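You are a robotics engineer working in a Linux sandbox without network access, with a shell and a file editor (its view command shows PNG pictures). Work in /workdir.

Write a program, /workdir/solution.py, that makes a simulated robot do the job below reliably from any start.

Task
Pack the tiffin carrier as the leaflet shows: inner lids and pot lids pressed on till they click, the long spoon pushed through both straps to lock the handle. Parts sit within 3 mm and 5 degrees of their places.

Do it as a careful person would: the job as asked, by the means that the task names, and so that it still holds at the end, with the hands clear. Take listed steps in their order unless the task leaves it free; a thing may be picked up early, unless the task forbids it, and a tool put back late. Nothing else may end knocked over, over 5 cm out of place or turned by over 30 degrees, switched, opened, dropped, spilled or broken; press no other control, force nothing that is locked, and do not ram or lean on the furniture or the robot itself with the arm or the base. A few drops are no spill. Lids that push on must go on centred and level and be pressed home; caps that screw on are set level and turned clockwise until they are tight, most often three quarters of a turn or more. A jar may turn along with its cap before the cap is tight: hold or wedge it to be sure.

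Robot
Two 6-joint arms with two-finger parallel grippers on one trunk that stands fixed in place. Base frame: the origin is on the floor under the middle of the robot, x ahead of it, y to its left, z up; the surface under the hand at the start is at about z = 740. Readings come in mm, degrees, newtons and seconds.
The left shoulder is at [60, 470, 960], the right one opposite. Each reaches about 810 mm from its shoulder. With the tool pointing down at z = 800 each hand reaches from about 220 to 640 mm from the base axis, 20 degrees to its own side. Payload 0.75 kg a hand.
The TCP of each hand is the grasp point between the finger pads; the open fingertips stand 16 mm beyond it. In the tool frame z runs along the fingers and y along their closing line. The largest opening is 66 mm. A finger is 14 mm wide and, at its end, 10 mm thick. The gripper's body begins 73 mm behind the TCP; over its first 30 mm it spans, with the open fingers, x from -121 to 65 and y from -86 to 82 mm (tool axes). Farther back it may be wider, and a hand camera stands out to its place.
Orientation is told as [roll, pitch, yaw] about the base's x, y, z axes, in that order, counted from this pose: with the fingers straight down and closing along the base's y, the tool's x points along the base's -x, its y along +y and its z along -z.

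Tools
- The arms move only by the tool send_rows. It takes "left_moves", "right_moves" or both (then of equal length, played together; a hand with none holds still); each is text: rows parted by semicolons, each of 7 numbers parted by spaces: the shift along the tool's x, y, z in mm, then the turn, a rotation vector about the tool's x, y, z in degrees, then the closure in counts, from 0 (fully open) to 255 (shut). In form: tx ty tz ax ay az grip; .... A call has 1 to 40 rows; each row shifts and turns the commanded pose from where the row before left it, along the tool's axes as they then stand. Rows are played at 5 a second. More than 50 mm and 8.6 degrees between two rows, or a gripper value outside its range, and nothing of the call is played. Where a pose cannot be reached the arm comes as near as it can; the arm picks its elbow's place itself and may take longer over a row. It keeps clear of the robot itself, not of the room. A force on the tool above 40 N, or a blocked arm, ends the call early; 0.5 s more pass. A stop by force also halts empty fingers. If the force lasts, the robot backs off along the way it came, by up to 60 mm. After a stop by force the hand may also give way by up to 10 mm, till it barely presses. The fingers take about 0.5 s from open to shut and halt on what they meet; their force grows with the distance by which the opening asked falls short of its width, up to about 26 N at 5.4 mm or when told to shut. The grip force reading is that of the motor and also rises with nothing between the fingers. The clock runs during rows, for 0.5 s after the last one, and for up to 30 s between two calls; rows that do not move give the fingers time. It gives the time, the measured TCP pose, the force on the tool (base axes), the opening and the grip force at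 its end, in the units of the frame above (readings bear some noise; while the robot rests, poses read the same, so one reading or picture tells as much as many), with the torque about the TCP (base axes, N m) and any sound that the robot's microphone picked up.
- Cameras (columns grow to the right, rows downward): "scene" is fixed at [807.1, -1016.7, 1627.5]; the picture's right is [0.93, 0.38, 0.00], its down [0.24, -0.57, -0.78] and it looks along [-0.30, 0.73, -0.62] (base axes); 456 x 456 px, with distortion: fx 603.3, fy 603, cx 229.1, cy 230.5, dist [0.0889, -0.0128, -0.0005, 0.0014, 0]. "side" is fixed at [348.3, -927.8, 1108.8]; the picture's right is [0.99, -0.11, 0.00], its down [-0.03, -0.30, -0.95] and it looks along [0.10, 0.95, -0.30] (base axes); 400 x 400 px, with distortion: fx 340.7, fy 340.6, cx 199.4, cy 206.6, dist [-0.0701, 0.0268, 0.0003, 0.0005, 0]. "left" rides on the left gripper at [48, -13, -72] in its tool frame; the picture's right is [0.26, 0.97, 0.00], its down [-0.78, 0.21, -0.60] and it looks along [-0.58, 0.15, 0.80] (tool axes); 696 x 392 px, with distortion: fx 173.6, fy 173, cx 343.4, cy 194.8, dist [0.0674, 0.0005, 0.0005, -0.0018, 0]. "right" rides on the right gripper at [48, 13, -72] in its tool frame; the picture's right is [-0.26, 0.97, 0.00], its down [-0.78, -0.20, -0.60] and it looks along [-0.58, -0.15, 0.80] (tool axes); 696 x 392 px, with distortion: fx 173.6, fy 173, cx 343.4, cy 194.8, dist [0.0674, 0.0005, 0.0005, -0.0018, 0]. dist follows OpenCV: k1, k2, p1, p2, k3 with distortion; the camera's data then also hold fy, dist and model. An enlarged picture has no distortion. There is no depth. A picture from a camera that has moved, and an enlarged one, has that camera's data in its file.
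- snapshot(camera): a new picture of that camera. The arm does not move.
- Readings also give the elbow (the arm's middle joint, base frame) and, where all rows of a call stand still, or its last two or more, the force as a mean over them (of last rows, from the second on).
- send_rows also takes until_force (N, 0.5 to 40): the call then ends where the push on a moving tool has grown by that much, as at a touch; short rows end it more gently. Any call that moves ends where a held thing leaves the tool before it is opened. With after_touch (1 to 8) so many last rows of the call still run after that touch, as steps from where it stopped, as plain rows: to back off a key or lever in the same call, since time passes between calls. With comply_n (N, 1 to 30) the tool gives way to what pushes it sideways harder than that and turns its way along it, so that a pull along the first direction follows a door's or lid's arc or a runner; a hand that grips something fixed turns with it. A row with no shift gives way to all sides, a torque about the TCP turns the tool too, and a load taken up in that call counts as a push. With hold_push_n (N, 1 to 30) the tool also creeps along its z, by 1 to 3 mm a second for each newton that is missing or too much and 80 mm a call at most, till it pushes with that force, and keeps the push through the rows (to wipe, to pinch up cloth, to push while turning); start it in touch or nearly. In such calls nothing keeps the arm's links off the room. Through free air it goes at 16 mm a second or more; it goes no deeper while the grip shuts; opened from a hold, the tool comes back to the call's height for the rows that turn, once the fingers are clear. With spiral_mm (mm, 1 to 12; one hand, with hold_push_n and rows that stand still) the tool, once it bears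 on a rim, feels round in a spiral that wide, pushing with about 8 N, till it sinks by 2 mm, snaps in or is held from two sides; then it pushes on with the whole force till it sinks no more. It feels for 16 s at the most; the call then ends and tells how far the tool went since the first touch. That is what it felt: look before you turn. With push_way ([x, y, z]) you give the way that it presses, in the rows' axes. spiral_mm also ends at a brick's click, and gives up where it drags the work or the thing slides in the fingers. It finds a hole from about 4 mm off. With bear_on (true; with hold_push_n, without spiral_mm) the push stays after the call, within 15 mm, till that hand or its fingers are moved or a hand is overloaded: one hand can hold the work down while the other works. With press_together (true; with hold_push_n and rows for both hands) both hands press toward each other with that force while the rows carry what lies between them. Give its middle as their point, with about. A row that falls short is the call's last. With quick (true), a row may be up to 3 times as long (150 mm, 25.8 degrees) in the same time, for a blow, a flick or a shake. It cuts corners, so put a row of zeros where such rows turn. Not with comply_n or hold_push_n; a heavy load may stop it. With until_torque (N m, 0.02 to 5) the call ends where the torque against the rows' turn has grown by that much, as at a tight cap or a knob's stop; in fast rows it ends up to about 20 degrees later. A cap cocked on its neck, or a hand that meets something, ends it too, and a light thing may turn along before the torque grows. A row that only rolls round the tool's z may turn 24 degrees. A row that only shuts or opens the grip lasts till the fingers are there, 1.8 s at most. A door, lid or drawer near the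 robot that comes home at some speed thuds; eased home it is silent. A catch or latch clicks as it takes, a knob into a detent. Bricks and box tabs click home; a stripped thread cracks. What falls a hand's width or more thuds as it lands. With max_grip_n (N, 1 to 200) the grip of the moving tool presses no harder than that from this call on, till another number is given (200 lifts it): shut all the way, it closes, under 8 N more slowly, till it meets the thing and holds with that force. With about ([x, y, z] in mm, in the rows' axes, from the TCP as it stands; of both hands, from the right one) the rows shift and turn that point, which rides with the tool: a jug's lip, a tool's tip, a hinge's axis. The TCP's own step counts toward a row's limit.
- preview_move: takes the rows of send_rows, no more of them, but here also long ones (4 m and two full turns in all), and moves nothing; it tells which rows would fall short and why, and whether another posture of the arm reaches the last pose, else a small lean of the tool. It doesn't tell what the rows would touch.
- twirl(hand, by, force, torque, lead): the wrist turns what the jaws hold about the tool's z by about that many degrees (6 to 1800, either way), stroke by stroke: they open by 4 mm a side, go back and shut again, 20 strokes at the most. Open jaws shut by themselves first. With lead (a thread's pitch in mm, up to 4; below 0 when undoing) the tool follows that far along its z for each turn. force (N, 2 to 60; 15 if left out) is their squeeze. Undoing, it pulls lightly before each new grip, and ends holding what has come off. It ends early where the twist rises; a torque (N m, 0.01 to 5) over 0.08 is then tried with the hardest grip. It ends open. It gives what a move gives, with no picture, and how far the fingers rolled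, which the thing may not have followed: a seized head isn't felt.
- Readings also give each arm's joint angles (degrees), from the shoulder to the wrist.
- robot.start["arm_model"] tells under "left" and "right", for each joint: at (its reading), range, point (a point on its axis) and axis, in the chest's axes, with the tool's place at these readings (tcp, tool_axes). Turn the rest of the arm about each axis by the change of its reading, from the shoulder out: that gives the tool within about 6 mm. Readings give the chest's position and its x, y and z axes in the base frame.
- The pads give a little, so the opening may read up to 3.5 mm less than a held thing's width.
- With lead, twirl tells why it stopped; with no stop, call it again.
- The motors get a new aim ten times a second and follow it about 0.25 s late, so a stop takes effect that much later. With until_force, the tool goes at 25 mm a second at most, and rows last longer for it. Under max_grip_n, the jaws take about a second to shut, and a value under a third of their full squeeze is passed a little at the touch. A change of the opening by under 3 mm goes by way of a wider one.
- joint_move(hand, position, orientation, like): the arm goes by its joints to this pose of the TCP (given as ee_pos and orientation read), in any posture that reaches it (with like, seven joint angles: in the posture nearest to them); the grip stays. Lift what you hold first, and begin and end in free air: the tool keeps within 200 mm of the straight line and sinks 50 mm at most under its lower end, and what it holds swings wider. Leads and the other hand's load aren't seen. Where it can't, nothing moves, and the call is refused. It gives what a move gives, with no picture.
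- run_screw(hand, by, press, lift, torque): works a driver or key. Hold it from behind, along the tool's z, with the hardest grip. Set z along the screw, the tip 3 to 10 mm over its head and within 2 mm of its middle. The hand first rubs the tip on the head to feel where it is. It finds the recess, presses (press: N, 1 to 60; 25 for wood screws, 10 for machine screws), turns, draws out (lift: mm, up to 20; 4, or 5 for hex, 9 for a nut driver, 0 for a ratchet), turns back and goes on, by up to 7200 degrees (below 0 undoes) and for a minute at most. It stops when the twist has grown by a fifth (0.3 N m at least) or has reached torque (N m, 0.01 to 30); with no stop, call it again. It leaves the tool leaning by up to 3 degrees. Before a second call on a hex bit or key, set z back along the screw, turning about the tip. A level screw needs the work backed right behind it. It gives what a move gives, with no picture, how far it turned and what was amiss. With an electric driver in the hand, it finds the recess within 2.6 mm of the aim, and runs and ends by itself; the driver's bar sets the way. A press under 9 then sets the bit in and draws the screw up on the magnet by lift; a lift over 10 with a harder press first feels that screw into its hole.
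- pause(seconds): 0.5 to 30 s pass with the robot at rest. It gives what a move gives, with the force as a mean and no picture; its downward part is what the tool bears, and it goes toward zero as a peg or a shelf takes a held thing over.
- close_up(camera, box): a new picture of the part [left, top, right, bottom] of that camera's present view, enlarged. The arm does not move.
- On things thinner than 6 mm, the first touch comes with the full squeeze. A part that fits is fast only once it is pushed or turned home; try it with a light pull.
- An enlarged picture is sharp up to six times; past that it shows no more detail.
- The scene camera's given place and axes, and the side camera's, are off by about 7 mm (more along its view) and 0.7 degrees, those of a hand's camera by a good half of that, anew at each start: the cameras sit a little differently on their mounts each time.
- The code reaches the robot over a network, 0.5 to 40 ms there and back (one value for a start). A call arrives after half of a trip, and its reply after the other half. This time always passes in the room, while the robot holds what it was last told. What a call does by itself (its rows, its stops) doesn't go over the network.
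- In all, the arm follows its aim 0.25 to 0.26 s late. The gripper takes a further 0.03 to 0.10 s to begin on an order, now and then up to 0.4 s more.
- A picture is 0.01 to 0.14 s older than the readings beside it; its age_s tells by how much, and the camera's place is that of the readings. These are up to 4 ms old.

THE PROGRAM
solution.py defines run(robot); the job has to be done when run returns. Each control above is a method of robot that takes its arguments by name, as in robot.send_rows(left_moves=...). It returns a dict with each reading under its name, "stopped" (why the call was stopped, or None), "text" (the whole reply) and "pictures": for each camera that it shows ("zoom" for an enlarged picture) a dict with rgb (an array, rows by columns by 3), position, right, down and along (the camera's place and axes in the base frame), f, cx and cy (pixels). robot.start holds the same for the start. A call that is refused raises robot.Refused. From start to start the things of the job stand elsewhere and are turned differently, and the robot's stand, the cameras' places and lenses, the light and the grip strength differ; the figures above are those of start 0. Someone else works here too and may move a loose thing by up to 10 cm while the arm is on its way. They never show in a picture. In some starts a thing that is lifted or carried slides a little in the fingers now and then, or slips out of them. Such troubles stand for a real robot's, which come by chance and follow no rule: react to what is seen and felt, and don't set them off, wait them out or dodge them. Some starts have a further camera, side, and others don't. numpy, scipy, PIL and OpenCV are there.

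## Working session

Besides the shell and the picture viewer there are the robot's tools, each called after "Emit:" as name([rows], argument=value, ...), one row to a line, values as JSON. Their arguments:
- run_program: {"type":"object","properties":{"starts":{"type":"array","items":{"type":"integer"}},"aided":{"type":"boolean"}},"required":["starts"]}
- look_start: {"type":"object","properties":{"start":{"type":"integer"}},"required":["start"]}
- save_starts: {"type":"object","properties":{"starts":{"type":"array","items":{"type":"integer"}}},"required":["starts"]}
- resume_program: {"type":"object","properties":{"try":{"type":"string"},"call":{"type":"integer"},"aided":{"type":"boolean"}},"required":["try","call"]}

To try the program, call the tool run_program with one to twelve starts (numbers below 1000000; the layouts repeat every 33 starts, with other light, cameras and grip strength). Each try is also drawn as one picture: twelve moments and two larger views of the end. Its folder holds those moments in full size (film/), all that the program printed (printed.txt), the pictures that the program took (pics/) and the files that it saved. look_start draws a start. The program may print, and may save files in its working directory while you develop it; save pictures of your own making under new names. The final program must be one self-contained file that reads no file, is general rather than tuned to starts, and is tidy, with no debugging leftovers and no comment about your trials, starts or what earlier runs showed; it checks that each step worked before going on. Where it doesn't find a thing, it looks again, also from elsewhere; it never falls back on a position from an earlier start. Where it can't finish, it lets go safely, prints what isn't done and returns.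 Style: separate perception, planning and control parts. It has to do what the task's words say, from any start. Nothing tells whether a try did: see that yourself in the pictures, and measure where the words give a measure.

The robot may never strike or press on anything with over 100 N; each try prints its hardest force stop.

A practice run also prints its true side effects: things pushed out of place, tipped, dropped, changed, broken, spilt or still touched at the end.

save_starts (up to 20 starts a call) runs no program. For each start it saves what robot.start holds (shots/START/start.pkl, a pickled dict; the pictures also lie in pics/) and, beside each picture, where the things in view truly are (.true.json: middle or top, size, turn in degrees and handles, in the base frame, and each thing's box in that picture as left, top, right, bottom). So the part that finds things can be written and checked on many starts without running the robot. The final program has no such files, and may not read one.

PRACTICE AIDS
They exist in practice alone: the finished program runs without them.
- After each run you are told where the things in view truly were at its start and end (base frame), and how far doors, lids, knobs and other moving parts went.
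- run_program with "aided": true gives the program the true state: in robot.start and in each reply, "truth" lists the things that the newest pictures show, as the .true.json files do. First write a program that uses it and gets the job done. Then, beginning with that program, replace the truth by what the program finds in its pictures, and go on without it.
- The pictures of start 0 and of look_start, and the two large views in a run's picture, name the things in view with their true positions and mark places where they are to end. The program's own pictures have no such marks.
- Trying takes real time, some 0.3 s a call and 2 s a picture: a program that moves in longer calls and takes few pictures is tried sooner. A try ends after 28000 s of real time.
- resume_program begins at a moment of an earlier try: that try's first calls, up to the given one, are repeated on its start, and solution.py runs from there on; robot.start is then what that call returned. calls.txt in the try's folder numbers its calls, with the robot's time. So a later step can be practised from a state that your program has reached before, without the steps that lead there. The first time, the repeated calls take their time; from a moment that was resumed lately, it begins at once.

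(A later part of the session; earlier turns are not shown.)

```bash
cd /workdir; cat src/d_finding.py
```

```text
# ======================================================================================
# Perception: finding the board and the things on it
# ======================================================================================

class Chart:
    """Views laid onto a level plane and merged, on a grid of x (rows) and y (columns)."""
    CELL = 2.0

    def __init__(self, views, low=(170, -640), high=(810, 640)):
        self.views, self.low = views, np.array(low, float)
        self.size = ((np.array(high) - low) / self.CELL).astype(int)
        self.grid = self.low + self.CELL * np.stack(np.indices(self.size), -1)

    def merge(self, z, measure):
        """The mean over the views of a measure of their colours, and how well each cell is seen."""
        total, weights = 0, 0
        plane = np.dstack([self.grid, np.full(self.size, z)]).astype(np.float32)
        for view in self.views:
            camera = view.camera()
            points = cv2.transform(plane, inv(camera)[:3])
            pixels = view.pixels(points).astype(np.float32)
            free = cv2.erode(cv2.remap(view.free(), pixels, None, cv2.INTER_NEAREST) * (points[..., 2] > 15), np.ones((5, 5)))
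            weight = free * (np.float32(camera[2, 3] - z) / np.sqrt(np.einsum("ijk,ijk->ij", points, points)))**3
            total, weights = total + weight * measure(view.colours(pixels)), weights + weight
        return total / (weights + 0.05), weights

    def edges(self, z):
        """Edges as complex numbers whose angle is twice that of their normal."""
        def doubled(lab):
            gx, gy = (cv2.Scharr(lab, cv2.CV_32F, *d) / 16 for d in ((0, 1), (1, 0)))
            square = ((gx + 1j * gy)**2).sum(2)
            return square / (np.abs(square) + 40)
        merged = self.merge(z, doubled)[0]
        return sum(k * cv2.GaussianBlur(part, (0, 0), 0.7) for k, part in ((1, merged.real), (1j, merged.imag)))

    def correlator(self, field):
        """A function that sums the field over weighted offsets, from every cell."""
        padded = [fft.next_fast_len(n + 110) for n in self.size]
        spectrum = fft.fft2(field.astype(np.complex64), padded)

        def correlate(offsets, weights):
            kernel = np.zeros(padded, np.complex64)
            np.add.at(kernel, tuple((offsets / self.CELL).round().astype(int).T), weights)
            return fft.ifft2(spectrum * fft.fft2(kernel).conj()).real[:self.size[0], :self.size[1]]
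        return correlate


def guess_board(views):
    """The pose of the board's top, roughly: the oblong that is blue inside and not around."""
    chart = Chart(views)
    blue, _ = chart.merge(BOARD_TOP, lambda lab: np.tanh(-(lab[..., 2] + 4) / 4))
    correlate, offsets = chart.correlator(blue), box(np.arange(-450, 451, 4), np.arange(-195, 196, 4), [0])[:, :2]
    beyond = (np.abs(offsets) - BOARD_HALF).max(1)
    best = []
    for yaw in rad(np.arange(-110, -69, 2.5)):
        score = correlate(offsets @ turn("z", -yaw)[:2, :2], np.select([beyond < -40, beyond < 0], [0.3, 1], -1))
        best.append((score.max(), yaw, chart.grid.reshape(-1, 2)[score.argmax()]))
    _, yaw, middle = max(best, key=lambda found: found[0])
    return shift(*middle, BOARD_TOP) @ turn("z", yaw)


def single(shape, start, spread, held=False):
    return Target([(shape, np.eye(4))], start, spread, held, pivot=(0, 0, shape.height / 2))


def calibrate(views):
    """Fits the arms' models to the fingers and the board; returns the board."""
    models = list({view.model.side: view.model for view in views}.values())
    fit(views, [Fingers()], unknowns=models, widths=(25, 12, 5, 2.5), search=False)
    board = single(SHAPES["board"], guess_board(views), [30, 30, 0, 0, 0, 2])
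    fit(views, [board, Fingers()], unknowns=[board, *models], widths=(35, 20, 10, 5, 2.5, 1.5), search=False)
    return board


def best_views(views, target, count):
    """The views that show most of a target, most finely."""
    def worth(view):
        points = target.edges(view, [])[:, :3]
        steepness = -unit(points) @ view.camera()[2, :3]
        return (view.f / norm(points, axis=1) * steepness**2).sum()
    return sorted(views, key=worth)[::-1][:count]


def beyond_board(board, place):
    """How far a place lies beyond the board's nearest edge, and the way outwards."""
    local = apply(inv(board), [place[0], place[1], BOARD_TOP])[:2]
    beyond = np.abs(local) - BOARD_HALF
    k = beyond.argmax()
    return beyond[k], board[:3, k] * np.sign(local[k])


def resting_poses(shape, board, place, yaw, level):
    """How a thing whose outline at that level is at a place may lie: on the board, its edge or the table."""
    beyond, out = beyond_board(board, place)
    flat = shift(*place, BOARD_TOP) @ turn("z", yaw)
    foot = shape.cloud[shape.cloud[:, 2] <= 4]
    reach = (foot @ flat[:3, :3].T @ out).max()
    poses = [flat] * int(beyond < 8) + [shift(z=TABLE_TOP - BOARD_TOP) @ flat] * int(beyond > reach - 8)
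    if -6 < beyond < reach + 8:
        tilt = np.arctan2(BOARD_TOP - TABLE_TOP, reach + max(beyond - 0.3 * level, 0))
        tilted = at(twist(np.r_[0, 0, 0, tilt * np.cross([0, 0, 1], out)]) @ flat, flat[:3, 3])
        poses.append(shift(*-level * np.sin(tilt) * out) @ shift(z=reach * np.sin(tilt) + TABLE_TOP - BOARD_TOP) @ tilted)
    return poses


def surface(views, target, points, others=()):
    """The median colour (Lab) of some points of a target, and how grainy it is there."""
    samples = []
    for view in views:
        seen = apply(target.in_camera(view), points)
        bodies = [body for other in others for body in other.bodies(view)]
        pixels = view.pixels(seen[view.shows(seen, bodies)])[None]
        if pixels.shape[1] > len(points) / 2:
            beside = [view.colours(pixels + step)[0, :, 0] for step in ([2, 0], [-2, 0], [0, 2], [0, -2])]
            colours = view.colours(pixels)[0]
            samples.append(np.median(np.c_[colours, np.abs(colours[:, 0] - np.mean(beside, 0))], axis=0))
    return np.median(samples, axis=0) if samples else np.zeros(4)


@dataclass
class Sought:
    """How many of a kind there are, the level of their outline, and where their colour is taken."""
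    count: int
    level: float
    spots: list
    fits: callable = lambda *colours: True


SOUGHT = {
    "tier": Sought(4, 53, [rings((8, 38), (16, 38), (24, 38))]),
    "carrier lid": Sought(1, 5, [rings((7, LID_HEIGHT)), rings((38, 10))], lambda knob, dome: knob[0] < 0.7 * dome[0]),
    "inner lid": Sought(2, 1, [rings((4, 17)), rings((25, 2), (40, 2))],
                        lambda knob, disc: knob[0] > 0.7 * disc[0] > 35 and norm(disc[1:3]) < 25),
    "frame": Sought(1, 2, []),
    "pot lid": Sought(2, 5, [rings((14, 6))], lambda disc: disc[1] < -12),
    "pot": Sought(2, 24, [rings((5, 17), (10, 17))], lambda filling: filling[2] > 8 and filling[1] > -12),
    "rest": Sought(1, 4, [box(span(-40, 40), [-12, 12], [4])], lambda wood: wood[1] > 3),
    "spoon": Sought(1, 0, [rings((6, -3)) + [SPOON_BOWL, 0, 0]], lambda bowl: bowl[0] > 40),
    "handle": Sought(1, 2, [box(span(-25, 25), [0], [HANDLE_GRIP]), box([-55, 55], span(-12, 12), [3])],
                     lambda grip, plate: grip[0] < min(50, 0.8 * plate[0])),
}
SPOON_LIFTS = 18.0, 4.0


@dataclass
class Sighting:
    pose: np.ndarray
    agreement: float
    colours: list


class Finder:
    """Looks for things in a set of views."""

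    def __init__(self, views, board, low=(200, -600), high=(790, 600)):
        self.views, self.board, self.chart = views, board, Chart(views, low, high)
        self.on_edges = lru_cache(maxsize=None)(lambda z: self.chart.correlator(self.chart.edges(z)))

    def outline_peaks(self, shape, level, z, taken, count):
        """The places and yaws at which a shape's outline best lies on the chart's edges."""
        rows = silhouette(shape.edges, shift(z=-1e4))
        rows = rows[np.abs(rows[:, 2] + 1e4 - level) < 7]
        points, normals = rows[:, :2], unit(rows[:, 4:2:-1] * [1, -1])
        round_one = np.ptp(norm(points, axis=1)) < 3
        yaws = [0.0] if round_one else np.arange(0, 2 * np.pi / shape.turns, 5 / shape.radius)
        scores = np.array([self.on_edges(z)(points @ R.T, (normals @ R.T @ [1, 1j])**2 / len(points))
                           for R in turn("z", yaws)[:, :2, :2]])
        score, peaks = scores.max(0), []
        for thing in taken:
            score[norm(self.chart.grid - thing.place[:2], axis=2) < 0.8 * thing.shape.cloud[:, 1].max()] = 0
        for _ in range(count):
            cell = np.unravel_index(score.argmax(), score.shape)
            peaks.append((score[cell], self.chart.grid[cell], yaws[scores[(slice(None), *cell)].argmax()]))
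            score[norm(self.chart.grid - self.chart.grid[cell], axis=2) < 20] = 0
        return peaks

    def examine(self, kind, start, others):
        """Fits a thing near a pose; returns a sighting if it has the right colours."""
        shape, sought = SHAPES[kind], SOUGHT[kind]
        lean = 1 if beyond_board(self.board, start[:3, 3])[0] < -8 else 4
        target = single(shape, start, [3, 3, lean, lean, lean, 10 if kind == "frame" else 3 * (shape.turns > 0)])
        views = best_views(self.views, target, 6)
        fit(views, [target], others)
        colours = [surface(views, target, spot, others) for spot in sought.spots]
        return Sighting(target.pose(), target.agreement * (target.seen > 40 and sought.fits(*colours)), colours)

    def find(self, kind, count, known):
        """Sightings of up to so many things of a kind beside the known ones, the surest first."""
        shape, level = SHAPES[kind], SOUGHT[kind].level
        taken = [thing for thing in known if (kind, thing.kind) != ("spoon", "rest")]
        others = [single(thing.shape, thing.pose, np.zeros(6)) for thing in known]
        peaks, tried, sightings = [], [], []
        for lift in SPOON_LIFTS if kind == "spoon" else (0, -7):
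            peaks += [(*peak, max(lift, 0)) for peak in self.outline_peaks(shape, level, BOARD_TOP + level + lift, taken, count + 6)]
        for score, place, yaw, lift in sorted(peaks, key=lambda peak: -peak[0]):
            if any(norm(place - other) < 10 for other in tried) or beyond_board(self.board, place)[0] > 70:
                continue
            if score < 0.12 or sum(s.agreement > 0.8 for s in sightings) >= count:
                break
            tried.append(place)
            spins = np.arange(6) * np.pi / 6 if kind == "frame" else [0]
            sightings.append(max((self.examine(kind, shift(z=lift) @ T @ turn("z", spin), others) for spin in spins
                                  for T in resting_poses(shape, self.board, place, yaw, level)), key=lambda s: s.agreement))
            sightings[-1].score=score
        self.all=sightings
        found = []
        for sighting in sorted(sightings, key=lambda s: -s.agreement):
            if sighting.agreement > 0.55 and all(norm((sighting.pose - s.pose)[:2, 3]) > 1.5 * shape.radius for s in found):
                found.append(sighting)
        return found[:count]


FILLINGS = {
    "tier": [("rasam tier", lambda c: c[1] - 0.3 * c[2]), ("dal tier", lambda c: c[2]),
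             ("rice tier", lambda c: c[3]), ("empty tier", lambda c: 0)],
    "pot": [("cashew pot", lambda c: c[0] - 1.5 * c[1] + 3 * c[3]), ("spice pot", lambda c: 0)],
}


def named(kind, sightings, known):
    """Things of the sightings; tiers and pots are told apart by what they hold: red, yellow, grainy or pale."""
    left, things = list(sightings), []
    for name, likeness in FILLINGS.get(kind, ()):
        if all(thing.name != name for thing in known):
            things.append(Thing(name, kind, left.pop(np.argmax([likeness(s.colours[0]) for s in left])).pose))
    return things + [Thing(kind, kind, sighting.pose) for sighting in left]


def follow(views, parts, start, spread, others, held=False, pivot=(0, 0, 0)):
    """The target of some parts, fitted near a start; if they don't show there, a second try looks farther."""
    def attempt(begin, scale):
        target = Target(parts, begin, scale * np.array(spread, float), held, pivot)
        fit(views, [target], others)
        return target

    near = attempt(start, 1)
    if near.found or near.seen < 20:
        return near
    far = attempt(attempt(start, 2.5).pose(), 1)
    return far if far.found and far.agreement > 0.7 else near


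class Table:
    """What is known of the board and the things. The carrier is the frame with all that is packed."""

    def __init__(self, board):
        self.board, self.things = board, []

    def called(self, name):
        return next(thing for thing in self.things if thing.name == name)

    @property
    def frame(self):
        return self.called("frame")

    def blockers(self, *apart):
        return [single(thing.shape, thing.pose, np.zeros(6)) for thing in self.things if thing not in apart]

    def take_stock(self, views):
        """Finds all that is not packed anew; returns the kinds of which some were not found."""
        finder, missing = Finder(views, self.board), []
        known = [thing for thing in self.things if thing.packed]
        if known and not self.see_carrier(views).found and not self.search_carrier(finder):
            missing.append("frame")
        for kind, sought in SOUGHT.items():
            count = sought.count - sum(thing.kind == kind for thing in known)
            sightings = finder.find(kind, count, known) if count else []
            if len(sightings) == count:
                known += named(kind, sightings, known)
            else:
                missing.append(kind)
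        self.things = known
        if "frame" not in missing and not self.frame.packed:
            flip = self.frame.pose[:3, 0] @ (SHOULDER["right"] - self.frame.place) < 0
            self.frame.pose, self.frame.packed = upright(self.frame.pose) @ turn("z", np.pi * flip), True
        return missing

    def refine(self, views):
        """Fits the arms' models again, together with all the things."""
        models = list({view.model.side: view.model for view in views}.values())
        targets = [single(thing.shape, thing.pose, [2, 2, 0.5, 0.5, 0.5, 1]) for thing in self.things]
        board = single(SHAPES["board"], self.board, [3, 3, 0, 0, 0, 0.5])
        fit(views, [*targets, board, Fingers()], unknowns=[*targets, board, *models], widths=(2.5, 1.5), search=False)
        self.board = board.pose()
        for thing, target in zip(self.things, targets):
            thing.pose = target.pose()

    def move_carrier(self, T):
        change = T @ inv(self.frame.pose)
        for thing in self.things:
            if thing.packed:
                thing.pose = change @ thing.pose

    def carrier_parts(self, *apart):
        return [(thing.shape, inv(self.frame.pose) @ thing.pose) for thing in self.things if thing.packed and thing not in apart]

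    def see_carrier(self, views, *apart, held=(), spread=(3, 3, 2, 0.4, 0.4, 1.5)):
        """Brings the carrier's pose up to date, as this hand sees it; returns its target."""
        parts = self.carrier_parts(*apart)
        top = max(part[2, 3] + shape.height * (shape is not SHAPES["frame"]) for shape, part in parts)
        others = [*held, *self.blockers(*(thing for thing in self.things if thing.packed and thing not in apart))]
        start = at(upright(self.frame.pose), [*apply(self.frame.pose, top * UP)[:2], BOARD_TOP])
        target = follow(views, parts, start, spread, others, pivot=top * UP)
        if target.found:
            self.move_carrier(target.pose())
        return target

    def search_carrier(self, finder):
        """Looks for the carrier all over the board, by its topmost rim."""
        parts = self.carrier_parts()
        shape, part = max((p for p in parts if p[0] in (SHAPES["frame"], SHAPES["tier"])), key=lambda p: p[1][2, 3])
        level = SOUGHT["tier" if shape is SHAPES["tier"] else "frame"].level
        for _, place, _ in finder.outline_peaks(shape, level, BOARD_TOP + part[2, 3] + level, [], 5):
            for swing in rad([0, 20, -20, 40, -40]):
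                start = shift(*place, BOARD_TOP) @ turn("z", yaw_of(self.frame.pose) + swing)
                target = follow(finder.views, parts, start, [3, 3, 1, 0.3, 0.3, 6], [])
                if target.found:
                    self.move_carrier(target.pose())
                    return True
        return False

    def see(self, views, thing, spread, held=()):
        """Brings a thing's pose up to date; returns its target."""
        spread = np.array(spread) * [1, 1, 1, 1, 1, thing.shape.turns > 0]
        target = follow(views, [(thing.shape, np.eye(4))], thing.pose, spread, [*held, *self.blockers(thing)],
                        pivot=thing.shape.height * UP / 2)
        if target.found:
            thing.pose = target.pose()
        return target

    def gone(self, view, near, reach):
        """The loose things near a place that are well in a view but do not show."""
        gone = []
        for thing in self.things:
            if not thing.packed and norm((thing.place - near)[:2]) < reach + thing.shape.radius:
                target = single(thing.shape, thing.pose, [2.5, 2.5, 1.5, 1, 1, 1])
                fit([view], [target], self.blockers(thing))
                if target.seen > 0.6 * len(silhouette(thing.shape.edges, target.in_camera(view))) and target.agreement < 0.35:
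                    gone.append(thing)
        return gone
```

```bash
cd /workdir; cat src/e_planning.py src/f_control.py
```

```text
# ======================================================================================
# Planning
# ======================================================================================

JOINT_LOW = rad([-120, -95, 36, -120, 18, -163])
JOINT_HIGH = rad([120, 67, 165, 120, 118, 163])
AMPLE, ROUTE_ROOM = 14.0, 24.0
CRUISE = BOARD_TOP + 42
UNREACHABLE = -99.0


def joint_margin(side, poses):
    """How far inside their limits the joints stay, in degrees."""
    q = inverse(side, poses)
    return deg(np.minimum(q - JOINT_LOW, JOINT_HIGH - q)).min(-1)


def nearest_to_hulls(poses, cloud, hulls, limit):
    """For each pose of the hulls, the distance to the cloud, up to a limit."""
    nearest = np.full(len(poses), limit)
    corners = np.concatenate([hull.corners for hull in hulls])
    low, high = corners.min(0) - limit, corners.max(0) + limit
    middles = poses[:, :3, :3] @ ((low + high) / 2) + poses[:, :3, 3]
    reach = norm(high - low) / 2
    cloud = cloud[((cloud > middles.min(0) - reach) & (cloud < middles.max(0) + reach)).all(1)]
    local = (cloud.astype(np.float32) - poses[:, None, :3, 3].astype(np.float32)) @ poses[:, :3, :3].astype(np.float32)
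    which, index = np.nonzero(((local > low) & (local < high)).all(2))
    if len(which):
        np.minimum.at(nearest, which, np.min([hull.distance(local[which, index]) for hull in hulls], axis=0))
    return nearest


def least(poses, hulls, way=(0, 0, 1)):
    """For each pose of the hulls, their least coordinate along a way."""
    corners = np.concatenate([hull.corners for hull in hulls])
    return (np.array(way) @ poses[:, :3, :3] @ corners.T).min(1) + poses[:, :3, 3] @ way


def surroundings(board):
    """Points that fence off the leaflet behind the board, the basin beside it and the robot's stand."""
    length, depth = BOARD_HALF
    behind = box(span(-length - 40, length + 40, 14), [depth + 28], span(-10, 270, 14))
    behind[:, 1] += 0.4 * (behind[:, 2] + 10)
    beside = box(span(-length - 160, -length - 25, 14), span(-depth, depth + 100, 14), [75])
    return np.r_[apply(board, np.r_[behind, beside]), box([110, 150], span(-600, 600, 20), [833])]


class Room:
    """Answers how much room a hand, and what it holds, has among the things."""

    def __init__(self, things, board, touched=None):
        self.cloud = np.concatenate([thing.cloud() for thing in things if thing is not touched] + [surroundings(board)])
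        self.all = self.cloud if touched is None else np.concatenate([self.cloud, touched.cloud()])
        self.tall = self.cloud[self.cloud[:, 2] > BOARD_TOP + 80][::3]
        self.wall = max(board[1, 3] + BOARD_HALF[0] + 215, SHOULDER["left"][1] + 95)

    def for_hand(self, side, poses, opening, limit=AMPLE, slack=0.0):
        """Clearance at each pose; the fingers may touch the thing that is to be touched."""
        room = np.full(len(poses), UNREACHABLE)
        ok = joint_margin(side, poses) > -slack
        if ok.any():
            T, fingers, body = poses[ok], finger_hulls(round(opening)), body_hulls(side)
            room[ok] = np.min([nearest_to_hulls(T, self.cloud, fingers, limit), nearest_to_hulls(T, self.all, body, limit),
                               least(T, body) - BOARD_TOP, least(T, fingers) - TABLE_TOP,
                               least(T, body, (0, -1, 0)) + self.wall, self.for_forearm(side, T)], axis=0)
        return room

    def for_forearm(self, side, poses):
        wrist, elbow = wrist_of(poses)[:, None], elbow_of(side, inverse(side, poses))[:, None]
        f = np.clip(((self.tall - wrist) * (elbow - wrist)).sum(2) / FOREARM**2, 0, 1)
        nearest = norm(self.tall - wrist - f[..., None] * (elbow - wrist), axis=2).min(1)
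        return np.minimum(nearest, self.wall - np.maximum(wrist, elbow)[:, 0, 1]) - 45

    def for_thing(self, shape, poses, limit=AMPLE):
        return nearest_to_hulls(poses, self.cloud, shape.hulls, limit)


def merit(side, room, poses):
    """Rates ways (last axis) by their least clearance and by how easy they are on the arm."""
    q = inverse(side, poses)
    strain = np.maximum(0, 62 - deg(q[..., 2])).max(-1) / 8 + np.maximum(0, 35 - deg(q[..., 4])).max(-1) / 8
    tightest = room.min(-1)
    return np.where(tightest > -1, 6 * np.log(np.maximum(tightest, -1) + 1.3) - strain - 0.4 * q[..., -1, 5]**2, UNREACHABLE)


BACK_OFF, LIFT, ENTRY = 80.0, 60.0, 130.0
FROM_ABOVE = np.outer([LIFT + 10, 40, 20, 0], [0, 0, 1])


def entry_ways(step, frame):
    """The ways of a thing to its seat, as shifts from the seat in the base frame."""
    frame = upright(frame)
    if step.kind == "spoon":
        return [np.outer([175, 130, 80, 40, 0], frame[:3, 0])]
    if step.kind == "handle":
        return [np.outer([STRAP_TOP + 28 - step.seat[2, 3], 25, 0], [0, 0, 1])]
    rise = {"tier": 20, "carrier lid": 18, "inner lid": 38, "pot": 64, "pot lid": 44}[step.kind]
    rise = max(rise, 70 - step.seat[2, 3])
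    return [np.r_[np.outer([ENTRY, 95, 60, 30, 0], sign * frame[:3, 1]) + [0, 0, rise],
                  np.outer([rise * 0.6, rise * 0.3, 0], [0, 0, 1])] for sign in (-1, 1)]


def shifted(poses, way):
    """Each pose moved by each shift of a way, or of a way of its own."""
    out = np.repeat(poses[:, None], np.shape(way)[-2], axis=1)
    out[..., :3, 3] += way
    return out


@dataclass
class Options:
    """A hand's poses for each turn of a thing, with their ratings and the ways that lead to them."""
    poses: np.ndarray
    ratings: np.ndarray
    ways: np.ndarray


def pick_options(room, side, lying_at, shape, grasp):
    """Options to take a thing from the table: in along the fingers, and out upwards."""
    grasped = lying_at @ shape.symmetries() @ grasp.pose
    ways = -np.array([BACK_OFF, 45, 20, 0])[:, None] * grasped[:, None, :3, 2]
    poses = np.concatenate([shifted(grasped, FROM_ABOVE[:2]), shifted(grasped, ways)], axis=1)
    clearance = room.for_hand(side, poses.reshape(-1, 4, 4), grasp.open_to).reshape(poses.shape[:2])
    return Options(grasped, merit(side, clearance, poses), ways)


def place_options(room, side, seat, shape, hold, opening, ways):
    """Options to bring a thing to a seat; the hold is the tool's pose in the thing's axes."""
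    seated = seat @ shape.symmetries(72 if shape is SHAPES["pot"] else 24) @ hold
    ratings = []
    for way in ways:
        poses = shifted(seated, way)
        clearance = room.for_hand(side, poses.reshape(-1, 4, 4), opening).reshape(poses.shape[:2])
        crowding = AMPLE - room.for_thing(shape, shifted(seat[None], way[:1])[0])[0]
        ratings.append(merit(side, clearance, poses) - crowding / 2)
    return Options(seated, np.max(ratings, axis=0), np.array(ways)[np.argmax(ratings, axis=0)])


@dataclass
class Plan:
    """Takes a thing to a seat with one hand; `pick` and `place` are the tool's poses."""
    rating: float = UNREACHABLE
    side: str = None
    grasp: Grasp = None
    pick: np.ndarray = None
    pick_way: np.ndarray = None
    place: np.ndarray = None
    place_way: np.ndarray = None


def best_plan(picks, places):
    """The best match of pick options, keyed by (side, grasp), with the options that `places` gives for these."""
    best = Plan()
    for (side, grasp), pick in picks.items():
        if pick.ratings.max() > UNREACHABLE / 2:
            place = places(side, grasp)
            swing = np.abs(inverse(side, pick.poses)[:, None, 5] - inverse(side, place.poses)[None, :, 5])
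            weaker, stronger = (f(pick.ratings[:, None], place.ratings) for f in (np.minimum, np.maximum))
            total = np.where(weaker > UNREACHABLE / 2, 1.2 * weaker + 0.8 * stronger - grasp.cost - 0.5 * swing, UNREACHABLE)
            i, j = np.unravel_index(total.argmax(), total.shape)
            if total[i, j] > best.rating:
                best = Plan(total[i, j], side, grasp, pick.poses[i], pick.ways[i], place.poses[j], place.ways[j])
    return best


class Planner:
    """Plans the transfers of one thing among the others as they lie."""

    def __init__(self, things, board, thing):
        self.others, self.board, self.thing = [other for other in things if other is not thing], board, thing
        self.room = Room(things, board, thing)
        self.holds = list(itertools.product(SHOULDER, thing.shape.grasps))

    def picks(self, lying_at):
        thing = replace(self.thing, pose=lying_at)
        room = Room(self.others + [thing], self.board, thing)
        return {(side, grasp): pick_options(room, side, lying_at, thing.shape, grasp) for side, grasp in self.holds}

    def picks_in_carrier(self, ways):
        return {(side, grasp): place_options(self.room, side, self.thing.pose, self.thing.shape, grasp.pose,
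                                             grasp.free_at + 3, ways) for side, grasp in self.holds}

    def places(self, seat, ways):
        @lru_cache(maxsize=None)
        def options(side, grasp):
            return place_options(self.room, side, seat, self.thing.shape, grasp.pose, grasp.free_at, ways)
        return options

    def free_spots(self, near, count):
        """Poses on the board with room around them, spread out and close to a place."""
        half = BOARD_HALF - self.thing.shape.radius - 12
        spots = apply(self.board, box(span(-half[0], half[0], 12), span(-half[1], half[1], 12), [0]))
        clutter = cKDTree(np.concatenate([other.cloud()[:, :2] for other in self.others]))
        gaps = clutter.query(spots[:, :2])[0] - self.thing.shape.radius
        for other in self.others:
            gaps[norm((spots - other.place)[:, :2], axis=1) < other.shape.cloud[:, 1].max()] = 0
        worth, chosen = np.where(gaps > 12, 4 * np.minimum(gaps, 35) - norm(spots - near, axis=1), -np.inf), []
        while len(chosen) < count and np.isfinite(worth.max()):
            chosen.append(spots[worth.argmax()])
            worth[norm(spots - chosen[-1], axis=1) < 55] = -np.inf
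        return [shift(*spot) @ turn("z", yaw_of(self.thing.pose)) for spot in chosen]

    def relay(self, later, onward, near):
        """The best stop on the board: the rating of the two transfers, the first one's plan, and the spot.

        `later` is the planner for the second transfer, and `onward` gives its place options.
        """
        picks, best = self.picks(self.thing.pose), (UNREACHABLE, Plan(), None)
        for spot in self.free_spots(near, 12):
            first = best_plan(picks, self.places(spot, [FROM_ABOVE]))
            if first.rating > best[0]:
                rating = min(first.rating, best_plan(later.picks(spot), onward).rating)
                best = max(best, (rating, first, spot), key=lambda found: found[0])
        return best


class Router:
    """Finds a clear way between two tool poses by growing two trees of moves towards each other.

    An empty hand moves by its joints. A `load` (a shape and its pose in the tool's axes) is kept
    level: the hand only shifts and turns about the vertical.
    """

    def __init__(self, room, side, A, B, opening, load=None):
        self.room, self.side, self.opening, self.load = room, side, opening, load
        self.random = np.random.default_rng(0)
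        if load is None:
            self.scale = np.array([500, 500, 400, 200, 200, 100.0])
            self.ends = inverse(side, np.array([A, B])) * self.scale
            self.low, self.high = JOINT_LOW * self.scale, JOINT_HIGH * self.scale
        else:
            x, y, z, w = Rotation.from_matrix(B[:3, :3] @ A[:3, :3].T).as_quat()
            change = inverse(side, B) - inverse(side, A)
            expected = change[0] - change[5] - 0.5 * change[3]
            swing = expected + wrap(2 * np.arctan2(z, w) - expected)
            self.attitudes = A, turn("z", -swing) @ B
            self.ends = np.array([[*A[:3, 3], 0, 0], [*B[:3, 3], 120 * swing, 30]])
            self.low = self.ends.min(0) - [150, 150, 0, 120, 0]
            self.high = self.ends.max(0) + [100, 150, 150, 120, 0]
        self.end_rooms = self.clearance(self.poses(self.ends))

    def poses(self, states):
        if self.load is None:
            return forward(self.side, states / self.scale)
        T = turn("z", states[:, 3] / 120) @ blend(*self.attitudes, states[:, 4] / 30)
        T[:, :3, 3] = states[:, :3]
        return T

    def clearance(self, poses):
        rooms = [self.room.for_hand(self.side, poses, self.opening, ROUTE_ROOM, slack=2.0), poses[:, 2, 3] - CRUISE - FINGERTIP]
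        if self.load is not None:
            shape, carried = self.load[0], poses @ self.load[1]
            rooms += [self.room.for_thing(shape, carried, ROUTE_ROOM), least(carried, shape.hulls) - CRUISE]
        return np.min(rooms, axis=0)

    def stretch(self, a, b):
        """The states from a towards b, as far as they are clear, and whether they reach b."""
        states = np.linspace(a, b, int(norm(b - a) / 16) + 2)
        away = norm(states[:, None] - self.ends, axis=2)
        needed = np.minimum(ROUTE_ROOM, (self.end_rooms + 0.12 * away).min(1)) - 2
        for i in range(1, len(states), 10):
            blocked = self.clearance(self.poses(states[i:i + 10])) < needed[i:i + 10]
            if blocked.any():
                return states[:i + blocked.argmax()], False
        return states, True

    def search(self):
        trees = [[[end]] for end in self.ends]
        for attempt in range(400):
            near = self.ends[0] + self.random.random() * (self.ends[1] - self.ends[0])
            aim = near + self.random.normal(size=len(near)) * min(60 + 4 * attempt, 250)
            aim = self.ends[1] if attempt == 0 else np.clip(aim, self.low, self.high)
            branches = {}
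            for k in (attempt % 2, 1 - attempt % 2):
                branch = min(trees[k], key=lambda path: norm(path[-1] - aim))
                states, arrived = self.stretch(branch[-1], aim)
                aim = states[-1] if arrived else states[max(len(states) - 2, 0)]
                branches[k] = branch + [aim]
                trees[k].append(branches[k])
            if arrived:
                return branches[0] + branches[1][::-1][1:]
        return None

    def shorten(self, path):
        for _ in range(30 * (len(path) > 2)):
            along = np.r_[0, np.cumsum(norm(np.diff(path, axis=0), axis=1) + 1e-6)]
            cut = np.sort(np.clip(self.random.uniform(-0.15, 1.15, 2), 0, 1)) * along[-1]
            a, b = (np.array([np.interp(s, along, c) for c in np.transpose(path)]) for s in cut)
            if ((along > cut[0]) & (along < cut[1])).any() and self.stretch(a, b)[1]:
                path = ([p for p, s in zip(path, along) if s < cut[0]] + [a, b]
                        + [p for p, s in zip(path, along) if s > cut[1]])
        return path

    def route(self):
        """The tool's poses along the way, or None if there is none."""
        path = self.search() if self.end_rooms.min() > UNREACHABLE else None
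        if path is None:
            return None
        path = self.shorten(path)
        return self.poses(np.concatenate([np.linspace(a, b, int(norm(b - a) / 10) + 2)[1:]
                                          for a, b in zip(path[:-1], path[1:])]))


# ======================================================================================
# Control: one arm
# ======================================================================================

class Mishap(Exception):
    """Something did not go as planned."""


class Link:
    """The robot, with its newest readings and the sounds since they were last cleared."""

    def __init__(self, robot):
        self.robot, self.readings, self.sounds = robot, robot.start, ""

    def play(self, side, rows):
        try:
            self.readings = self.robot.send_rows(**{side + "_moves": ";".join(rows)})
        except self.robot.Refused as refusal:
            raise Mishap(f"a move was refused ({refusal})")
        self.sounds += str(self.readings.get("heard") or "")
        return self.readings["stopped"]

    def picture(self, side, box):
        return self.robot.close_up(camera=side, box=[int(edge) for edge in box])["pictures"]["zoom"]

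    def tool(self, side):
        attitude = Rotation.from_euler("xyz", self.readings[side + "_orientation"], degrees=True).as_matrix()
        return pose(attitude @ DOWN[:3, :3], self.readings[side + "_ee_pos"])


def paced(keys, speed):
    """One pose a row along a path, at no more than `speed` mm a row, and slowly at its ends and corners."""
    poses = densify(keys, 1.0, rad(0.3))
    steps = np.diff(poses[:, :3, 3], axis=0)
    turns = np.arccos(np.clip((np.einsum("nij,nij->n", poses[1:, :3, :3], poses[:-1, :3, :3]) - 1) / 2, -1, 1))
    lengths = np.maximum(np.maximum(norm(steps, axis=1), 280 * turns), 1e-6)
    along = np.r_[0, np.cumsum(lengths)]
    limits = np.full(len(along), float(speed))
    limits[[0, -1]] = min(4, speed)
    real = np.nonzero(norm(steps, axis=1) > 0.05)[0]
    kinks = norm(np.diff(unit(steps[real]), axis=0), axis=1)
    limits[real[1:]] = np.clip(6 / (kinks + 1e-6), min(4, speed), speed)
    speeds = np.sqrt((limits**2 + 14 * np.abs(along[:, None] - along)).min(1))
    times = np.r_[0, np.cumsum(2 * lengths / (speeds[1:] + speeds[:-1]))]
    count = max(1, int(np.ceil(times[-1] - 0.01)))
    return poses[np.minimum(np.searchsorted(times, np.arange(1, count + 1) * times[-1] / count - 1e-9), len(times) - 1)]


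class Arm:
    """Moves one hand to true poses, making up for its soft joints' sag and play, and takes its pictures."""
    PLAY = rad([0.15, 0.7, 0.45, 0.15, 0.2, 0.15])
    STIFFNESS = deg([2000, 4500, 2300, 900, 1200, 300])

    def __init__(self, link, side):
        self.link, self.side, self.lens = link, side, link.robot.start["pictures"][side]
        self.model = ArmModel(side, inv(link.tool(side)) @ camera_pose(self.lens))
        self.command, self.sag, self.lead, self.closure = self.joints, np.zeros(6), np.zeros(6), 0
        self.aimed = self.joints

    @property
    def joints(self):
        return inverse(self.side, self.link.tool(self.side))

    @property
    def pose(self):
        return self.model.tool(self.joints)

    @property
    def width(self):
        return self.link.readings[self.side + "_grip_width"]

    def send(self, commands):
        poses = forward(self.side, np.array([self.command, *commands]))
        steps = [untwist(inv(A) @ B) for A, B in zip(poses[:-1], poses[1:])]
        rows = [" ".join(f"{v:.4f}" for v in (*step[:3], *deg(step[3:]))) + f" {self.closure}" for step in steps]
        for first in range(0, len(rows), 40):
            stopped = self.link.play(self.side, rows[first:first + 40])
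            if stopped:
                self.command = self.aimed = self.joints
                raise Mishap(stopped)
            self.command = commands[min(first + 40, len(rows)) - 1]

    def drive(self, path):
        """Runs through joint angles, leading each joint by its play in the way that it turns."""
        commands = []
        for q in path:
            change = q - self.aimed
            self.lead = self.lead + np.clip(np.abs(change) / rad(0.12), 0, 1) * (np.sign(change) * self.PLAY - self.lead)
            self.aimed = q
            commands.append(q + self.lead + self.sag)
        self.send(commands)

    def move(self, *poses, speed=32):
        """Moves through free air, and learns from where the hand ends how the joints sag."""
        self.aimed = begun = self.joints
        self.lead = np.clip(self.command - begun - self.sag, -self.PLAY, self.PLAY)
        self.sag = self.command - begun - self.lead
        self.drive(self.model.joints(paced([self.pose, *poses], speed)))
        turned = np.abs(self.joints - begun)
        gain = np.select([turned > rad(3), turned > rad(0.15)], [0.8, 0.4], 0.25)
        self.sag = self.sag + gain * (self.aimed - self.joints)

    def glide(self, goal, way, distances):
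        """Closes in on a pose by short moves, each of which mends the sideways error of the last."""
        for distance in distances:
            self.move(shift(*way * distance) @ goal, speed=4)

    def bear(self, goals, force, point):
        """Goes through poses while in touch with something, bearing on a point with a force (N)."""
        q = self.model.joints(goals[0])
        give = force @ jacobian(self.side, q, point) / self.STIFFNESS
        path = [self.aimed]
        for aim in self.model.joints(np.array(goals)) + give:
            size = norm(forward(self.side, aim)[:3, 3] - forward(self.side, path[-1])[:3, 3])
            path += list(np.linspace(path[-1], aim, int(size / 2.5) + 2)[1:])
        self.drive(path[1:])

    def grip(self, opening):
        self.closure = int(round(np.interp(opening, [0, 10, 17, 33, 49, 66], [255, 220, 190, 128, 64, 0])))
        self.send([self.command])

    def snap(self, points=None):
        """A picture, enlarged on some points as far as they allow."""
        size = np.array(self.lens["rgb"].shape[1::-1])
        low, high = np.zeros(2), size
        if points is not None:
            seen = apply(inv(self.pose @ self.model.mount()), points)
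            seen = seen[(seen[:, 2] > 20) & (np.abs(seen[:, :2]) < [1.7, 1.05] * seen[:, 2:]).all(1)]
            if len(seen):
                lens = np.array([[self.lens["f"], 0, self.lens["cx"]], [0, self.lens["fy"], self.lens["cy"]], [0, 0, 1]])
                pixels = cv2.projectPoints(seen, np.zeros(3), np.zeros(3), lens, np.array(self.lens["dist"], float))[0][:, 0]
                half = size / 2 * np.clip(((np.ptp(pixels, axis=0) + 26) / size).max(), 0.25, 1)
                middle = np.clip((pixels.min(0) + pixels.max(0)) / 2, half, size - half)
                low, high = middle - half, middle + half
        return self.link.picture(self.side, [*low, *high])

    def look(self, points=None):
        return View(self.snap(points), self.model, max(self.width, 0))
```

```bash
cd /workdir; cat src/g_job.py
```

```text
# ======================================================================================
# Control: the job
# ======================================================================================

# The right hand's x, y, z, heading, tilt and lean (degrees); the left hand mirrors them.
PARKED = (280, -450, 1080, 0, 0, 0)
LOOKOUTS = [(300, -400, 1060, 0, 10, 0), (430, -430, 1060, 75, 20, 0), (520, -330, 1060, 60, 10, -15),
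            (420, -170, 1060, 70, 25, 0), (330, -150, 1060, 0, 25, 0), (400, -200, 1060, -60, 0, 0),
            (500, -380, 1060, -40, 0, 20), (270, -330, 1080, 20, 0, -15)]
WIDE_OPEN = 66.0
GOOD_PLAN, ROOMY_PICK = 15.0, 8.0
ATTEMPTS = 7


def lookout(side, x, y, z, heading, tilt, lean):
    mirror = 1 if side == "right" else -1
    return shift(x, mirror * y, z) @ tool(*rad([mirror * heading, tilt, mirror * lean]))


class Hold:
    """A thing in a hand; `inside` is its pose in the tool's axes."""

    def __init__(self, arm, thing, grasp):
        self.arm, self.thing, self.grasp = arm, thing, grasp
        self.inside = inv(arm.pose) @ thing.pose

    @property
    def firm(self):
        return max(0.8, self.grasp.width - 5) < self.arm.width < self.grasp.width + 3.5

    @property
    def pose(self):
        return self.arm.pose @ self.inside

    def blocker(self):
        return single(self.thing.shape, self.inside, np.zeros(6), held=True)

    def check(self):
        if not self.firm:
            raise Mishap(f"the {self.thing.name} is not in the fingers")

    def see(self, views, table, degrees=2.0):
        """Brings the pose in the hand up to date; tells whether the thing showed."""
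        shape = self.thing.shape
        spread = [1.5, 1.5, 1.5, degrees, degrees, degrees]
        target = follow(views, [(shape, np.eye(4))], self.inside, spread, table.blockers(self.thing), True, self.grasp.pose[:3, 3])
        if target.found:
            self.inside = target.pose()
        return target.found

    def aim(self, seat, planned):
        """The tool's pose that has the thing on a seat, turned as in a planned pose of the tool."""
        turned = planned @ self.inside
        if self.thing.shape.turns:
            goal = min(seat @ self.thing.shape.symmetries(), key=lambda T: separation(T, turned)[1])
        else:
            goal = at(levelled(turned, seat), seat[:3, 3])
        return goal @ inv(self.inside)


class Job:
    def __init__(self, robot):
        self.link = Link(robot)
        self.arms = {side: Arm(self.link, side) for side in SHOULDER}
        self.steps, self.done = leaflet(), 0
        self.table = self.hold = self.begun = None
        self.way_out = {side: [] for side in SHOULDER}

    # ---- getting about ----

    def room(self):
        return Room([thing for thing in self.table.things if not (self.hold and thing is self.hold.thing)], self.table.board)

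    def leave(self, arm):
        """Takes a hand back along the way by which it came close to something."""
        poses, self.way_out[arm.side] = self.way_out[arm.side], []
        if poses:
            arm.move(*poses, speed=12)

    def travel(self, arm, goal):
        self.leave(arm)
        load = (self.hold.thing.shape, self.hold.inside) if self.hold and self.hold.arm is arm else None
        poses = Router(self.room(), arm.side, arm.pose, goal, max(arm.width, 0), load).route()
        if poses is None:
            raise Mishap(f"there is no clear way for the {arm.side} hand")
        arm.move(*poses, speed=24 if load else 34)

    def park(self, arm):
        parked = lookout(arm.side, *PARKED)
        self.leave(arm)
        if separation(arm.pose, parked)[0] > 30:
            if arm.pose[2, 3] > 1040 and lean_of(arm.pose @ DOWN) < rad(35):
                arm.move(parked)
            else:
                self.travel(arm, parked)

    def take_hand(self, side):
        for arm in self.arms.values():
            if arm.side != side:
                self.park(arm)
        return self.arms[side]

    # ---- looking round ----

    def look_round(self, variant):
        """Pictures from high above the table; each variant takes them from other places."""
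        views, aside = [], np.array([(0, 0, 0, 0, 0, 0), (-25, 40, 0, 20, 0, 0), (15, -35, 0, -20, 5, 0)][variant % 3])
        for side in self.arms:
            arm, pictures, mounts = self.take_hand(side), [], []
            self.park(arm)
            arm.grip(WIDE_OPEN)
            for place in LOOKOUTS:
                arm.move(lookout(side, *(place + aside)))
                pictures.append(arm.snap())
                mounts.append(untwist(inv(self.link.tool(side) @ arm.model.told_mount) @ camera_pose(pictures[-1])))
            if self.table is None:
                arm.model.told_mount = arm.model.told_mount @ twist(np.median(mounts, axis=0))
            views += [View(picture, arm.model, WIDE_OPEN) for picture in pictures]
        return views

    def survey(self):
        """Finds everything, looking again from elsewhere while something is missing."""
        views, first = [], self.table is None
        for variant in range(3):
            views = views[-2 * len(LOOKOUTS):] + self.look_round(variant)
            if first:
                board = calibrate(views)
                self.table = Table(board.pose())
            missing = ["board"] if first and board.agreement < 0.55 else self.table.take_stock(views)
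            if not missing:
                break
        if first and "board" not in missing:
            self.table.refine(views)
        return missing

    # ---- planning the next transfer ----

    def thing_for(self, step, things):
        """Of like things, the one nearest to the frame goes first."""
        fitting = [t for t in things if not t.packed and t.name in (step.name, step.kind)]
        return min(fitting, key=lambda thing: norm(thing.place - self.table.frame.place), default=None)

    def seat(self, step):
        nominal = self.table.frame.pose @ step.seat
        below = [thing for thing in self.table.things if thing.packed and thing.name == step.onto]
        return shift(*(below[0].place - nominal[:3, 3]) * [1, 1, 0]) @ nominal if below else nominal

    def onward(self, planner, step):
        return planner.places(self.seat(step), entry_ways(step, self.table.frame.pose))

    def make_way(self):
        """Moves a thing that the growing stack would put out of reach to a free spot."""
        things = [replace(thing) for thing in self.table.things]
        for step in self.steps[self.done:]:
            foreseen = self.thing_for(step, things)
            if foreseen is None:
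                continue
            if step is not self.steps[self.done] and norm((foreseen.place - self.table.frame.place)[:2]) < 260:
                later = Planner(things, self.table.board, foreseen)
                if max(pick.ratings.max() for pick in later.picks(foreseen.pose).values()) < ROOMY_PICK:
                    thing = self.table.things[things.index(foreseen)]
                    planner = Planner(self.table.things, self.table.board, thing)
                    rating, plan, spot = planner.relay(later, self.onward(later, step), self.table.frame.place)
                    if rating > GOOD_PLAN:
                        return self.relay(thing, plan, spot)
            foreseen.pose, foreseen.packed = self.seat(step), True

    def attempt(self, step):
        """Brings the step's thing one transfer nearer to its seat; tells whether it sits there."""
        thing = self.begun or self.thing_for(step, self.table.things)
        if thing is None:
            raise Mishap(f"the {step.name} was not found")
        planner = Planner(self.table.things, self.table.board, thing)
        ways, onward = entry_ways(step, self.table.frame.pose), self.onward(planner, step)
        plan = best_plan(planner.picks_in_carrier(ways) if thing.packed else planner.picks(thing.pose), onward)
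        if plan.rating < GOOD_PLAN and not thing.packed:
            rating, first, spot = planner.relay(planner, onward, self.table.frame.place)
            if rating > plan.rating + 4:
                self.relay(thing, first, spot)
                return False
        if plan.side is None:
            raise Mishap(f"no hand can bring the {step.name} to its place")
        views, place = self.approach(thing, plan)
        if thing.packed and self.sits(step, views):
            return True
        self.pick(thing, plan, place)
        self.insert(step, plan)
        return self.inspect(step, self.arms[plan.side])

    # ---- taking and putting down ----

    def approach(self, thing, plan):
        """Brings the open hand close to a thing; returns its views and the tool's pose for the grasp."""
        arm, grasp = self.take_hand(plan.side), plan.grasp
        held_as, way = inv(thing.pose) @ plan.pick, plan.pick_way
        self.leave(arm)
        arm.grip(grasp.free_at + 3 if thing.packed else grasp.open_to)
        self.travel(arm, shift(*way[0]) @ plan.pick)
        if self.table.gone(arm.look(), thing.place, 150):
            raise Mishap("something has been moved")
        lean = 0.5 if lean_of(thing.pose) < rad(2) else 3.0
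        back, views = unit(way[-2]), []
        for shifts in (way[:1], [*(w for w in way[1:-1] if norm(w) > 32), 30 * back]):
            poses = shifted((thing.pose @ held_as)[None], np.array(shifts))[0]
            self.way_out[arm.side] = list(poses[::-1]) + self.way_out[arm.side]
            if views:
                arm.move(*poses, speed=10)
            views.append(arm.look(thing.cloud()))
            target = self.table.see(views, thing, [4, 4, 2, lean, lean, 2])
            if target.absent or (len(views) > 1 and not target.found):
                raise Mishap(f"the {thing.name} is not where it was")
        return views, thing.pose @ held_as

    def pick(self, thing, plan, place):
        arm = self.arms[plan.side]
        arm.glide(place, unit(plan.pick_way[-2]), (22, 14, 8, 4, 0))
        arm.grip(0)
        self.hold = Hold(arm, thing, plan.grasp)
        self.hold.check()
        if not thing.packed:
            self.lift()
        thing.packed = False

    def lift(self):
        hold, arm = self.hold, self.hold.arm
        begun = arm.pose
        self.way_out[arm.side] = [shift(z=LIFT + 10) @ begun]
        for height, speed in ((14, 4), (LIFT + 10, 9)):
            arm.move(shift(z=height) @ begun, speed=speed)
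            hold.check()
        self.way_out[arm.side] = []
        hold.see([arm.look(apply(hold.pose, hold.thing.shape.cloud))], self.table, degrees=4.0)

    def carry(self, seat, ways, plan):
        """Carries the held thing to the start of a way to its seat; returns the tool's pose there and the way."""
        hold, arm = self.hold, self.hold.arm
        options = place_options(self.room(), arm.side, seat, hold.thing.shape, inv(hold.inside), hold.grasp.free_at, ways)
        best = np.argmax(options.ratings - 0.5 * np.abs(inverse(arm.side, options.poses)[:, 5] - arm.joints[5]))
        place, way = options.poses[best], options.ways[best]
        if options.ratings[best] < UNREACHABLE / 2:
            place, way = hold.aim(seat, plan.place), plan.place_way
        self.travel(arm, shift(*way[0]) @ place)
        hold.check()
        return place, way

    def release(self):
        hold, self.hold = self.hold, None
        hold.arm.grip(hold.grasp.free_at)
        return hold.thing

    def put_down(self, spot, plan):
        hold, arm = self.hold, self.hold.arm
        place, way = self.carry(spot, [FROM_ABOVE], plan)
        self.way_out[arm.side] = [arm.pose]
        hold.see([arm.look(apply(hold.pose, hold.thing.shape.cloud))], self.table)
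        place = hold.aim(spot, place)
        arm.move(shift(z=12) @ place, speed=10)
        arm.glide(place, UP, (8, 4))
        arm.bear([place], -5 * UP, spot[:3, 3])
        hold.thing.pose = at(levelled(hold.pose, spot), [*hold.pose[:2, 3], spot[2, 3]])
        self.release()
        self.leave(arm)

    def relay(self, thing, plan, spot):
        self.pick(thing, plan, self.approach(thing, plan)[1])
        self.put_down(spot, plan)

    # ---- packing ----

    def align(self, step, place):
        """Looks at the held thing and the carrier; returns the tool's pose that seats the thing."""
        hold, arm, table = self.hold, self.hold.arm, self.table
        hold.check()
        cloud = hold.thing.shape.cloud
        views = [arm.look(), arm.look(np.r_[apply(hold.pose, cloud), apply(self.seat(step), cloud)])]
        hold.see(views, table)
        hold.thing.pose = hold.pose
        if table.see_carrier(views, held=[hold.blocker()]).absent:
            raise Mishap("the carrier is not where it was")
        if step.onto:
            table.see(views, table.called(step.onto), [1, 1, 0.2, 0.2, 0.2, 0])
        return hold.aim(self.seat(step), place)

    def insert(self, step, plan):
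        arm, thing = self.hold.arm, self.hold.thing
        if thing is self.begun:
            place, way = self.hold.aim(self.seat(step), plan.pick), plan.pick_way
        else:
            place, way = self.carry(self.seat(step), entry_ways(step, self.table.frame.pose), plan)
            place = self.align(step, place)
        if step.kind == "spoon":
            self.thread(step, place, way)
        else:
            self.lower(step, place, way)
        thing.pose, thing.packed, self.begun = self.hold.pose, True, thing
        self.release()

    def lower(self, step, place, way):
        """Brings the held thing in between the straps, over its seat and down onto it."""
        arm, thing = self.hold.arm, self.hold.thing
        inward = [w for w in way if w[2] == way[0][2]]
        catch = STRAP_TOP - step.seat[2, 3] if step.kind == "handle" else 5.0
        if thing is not self.begun and len(inward) > 1:
            near = 0.27 * inward[0] + 0.73 * inward[-1]
            self.way_out[arm.side] = [arm.pose]
            arm.move(shift(*near) @ place, speed=12)
            place = self.align(step, place)
            self.way_out[arm.side] = list(shifted(place[None], [inward[-1], inward[0]])[0])
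            arm.move(shift(*near) @ place)
            arm.move(shift(*inward[-1]) @ place, speed=4)
        self.way_out[arm.side] = list(shifted(place[None], [inward[-1], inward[0]])[0])
        if thing is self.begun:
            arm.move(shift(z=catch + 11) @ arm.pose, speed=4)
        arm.move(shift(z=catch + 11) @ place, speed=6)
        place = self.align(step, place)
        self.link.sounds = ""
        arm.glide(place, UP, catch + np.array([8, 5, 2]))
        if step.kind == "handle":
            self.feel_in(shift(z=catch - 4) @ place, 0.0, 2.0, sweep=self.table.frame.pose[:3, 0])
        if not thing.clicked:
            self.feel_in(place, 5.0, 1.5)
        if step.clicks and not thing.clicked:
            self.press_home(place)
        if step.kind == "pot lid" and thing.clicked:
            self.centre_pot(step, place)

    def feel_in(self, place, force, slack, sweep=None):
        """Bears down lightly; while the thing stays too high, it is moved about till it drops in."""
        arm, point = self.hold.arm, (place @ self.hold.inside)[:3, 3]
        arm.bear([place], -force * UP, point)
        for radius in (1.5, 3.0, 4.0):
            if arm.pose[2, 3] - place[2, 3] < slack or "snap" in self.link.sounds:
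                break
            offsets = ring(radius, 0, 8) if sweep is None else np.outer([radius, -radius], sweep)
            arm.bear([*shifted(place[None], offsets)[0], place], -force * UP, point)

    def press_home(self, place):
        """Presses ever harder on the held lid till it clicks."""
        arm, point = self.hold.arm, (place @ self.hold.inside)[:3, 3]
        for force in (9, 13, 17, 21, 25, 29):
            if "snap" in self.link.sounds:
                break
            arm.bear([place], -force * UP, point)
        arm.bear([place], -2 * UP, point)
        self.hold.thing.clicked = "snap" in self.link.sounds

    def centre_pot(self, step, place):
        pass

    def thread(self, step, place, way):
        """Pushes the spoon through the straps, aiming anew before each hole."""
        arm, back = self.hold.arm, unit(way[0])
        self.way_out[arm.side] = [shift(*way[0]) @ place]
        for distances in ((165, 160, 156), (153, 150, 147), (143, 138, 130, 90, 45, 32), (29, 26, 23), (19, 14, 8)):
            if self.hold.thing is not self.begun or distances[-1] < 10:
                arm.glide(place, back, distances)
                place = self.align(step, place)
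        arm.glide(shift(z=-1.5) @ place, back, (4, 0))
        self.way_out[arm.side] = [shift(z=LIFT) @ place]

    def inspect(self, step, arm):
        """Takes the hand off the thing and looks at it; tells whether it sits as it should."""
        up, out = self.way_out[arm.side][0], self.way_out[arm.side][-1]
        views = []
        for goal in (up, blend(up, out, [0.5])[0]):
            arm.move(goal, speed=8)
            views += [arm.look(), arm.look(self.begun.cloud())]
        self.way_out[arm.side] = [out]
        return self.sits(step, views)

    def sits(self, step, views):
        thing, table = self.begun, self.table
        carrier = table.see_carrier(views, thing, held=[single(thing.shape, thing.pose, np.zeros(6))])
        if carrier.absent or not table.see(views, thing, [3, 3, 2, 2, 2, 2]).found:
            raise Mishap(f"the {step.name} does not show on the carrier")
        seat = table.frame.pose @ step.seat
        off = inv(seat) @ thing.pose
        self.off = off
        sits = norm(off[:2, 3]) < 2.5 and -4.5 < off[2, 3] < 3 and (lean_of(off) < rad(2.2) or step.kind == "spoon")
        if step.clicks:
            sits = thing.clicked and (sits or step.kind == "inner lid")
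        if sits:
            thing.pose = at(levelled(thing.pose, seat), apply(seat, off[:3, 3] * [1, 1, 0]))
        return sits

    # ---- setbacks and the whole ----

    def let_go(self):
        """Puts down what is still held, and takes the hands out of the way."""
        if self.hold and not self.hold.firm:
            self.release()
        if self.hold:
            hold = self.hold
            self.leave(hold.arm)
            hold.thing.pose, self.begun = hold.pose, None
            planner = Planner(self.table.things, self.table.board, hold.thing)
            here = {(hold.arm.side, hold.grasp): Options(hold.arm.pose[None], np.zeros(1), [None])}
            plan, spot = max(((best_plan(here, planner.places(spot, [FROM_ABOVE])), spot)
                              for spot in planner.free_spots(hold.pose[:3, 3], 12)), key=lambda found: found[0].rating)
            self.put_down(spot, plan)
        for arm in self.arms.values():
            self.park(arm)

    def pack(self, step):
        lost = False
        for _ in range(ATTEMPTS):
            try:
                if lost:
                    self.let_go()
                    self.survey()
                    lost = False
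                if self.begun is None:
                    self.make_way()
                if self.attempt(step):
                    self.begun = None
                    return True
            except Mishap as mishap:
                print(f"{step.name}: {mishap}")
                lost = True
        return False

    def run(self):
        for arm in self.arms.values():
            arm.move(at(arm.pose, [*arm.pose[:2, 3], 1075]), lookout(arm.side, *PARKED))
        missing = self.survey()
        if {"board", "frame"} & set(missing):
            print("Not found:", ", ".join(missing))
            return
        while self.done < len(self.steps) and self.pack(self.steps[self.done]):
            self.done += 1
        self.let_go()


def run(robot):
    job = Job(robot)
    try:
        job.run()
    except Mishap as mishap:
        print(mishap)
    left = [step.name for step in job.steps[job.done:]]
    print("Not packed: " + ", ".join(left) if left else "The carrier is packed.")
```

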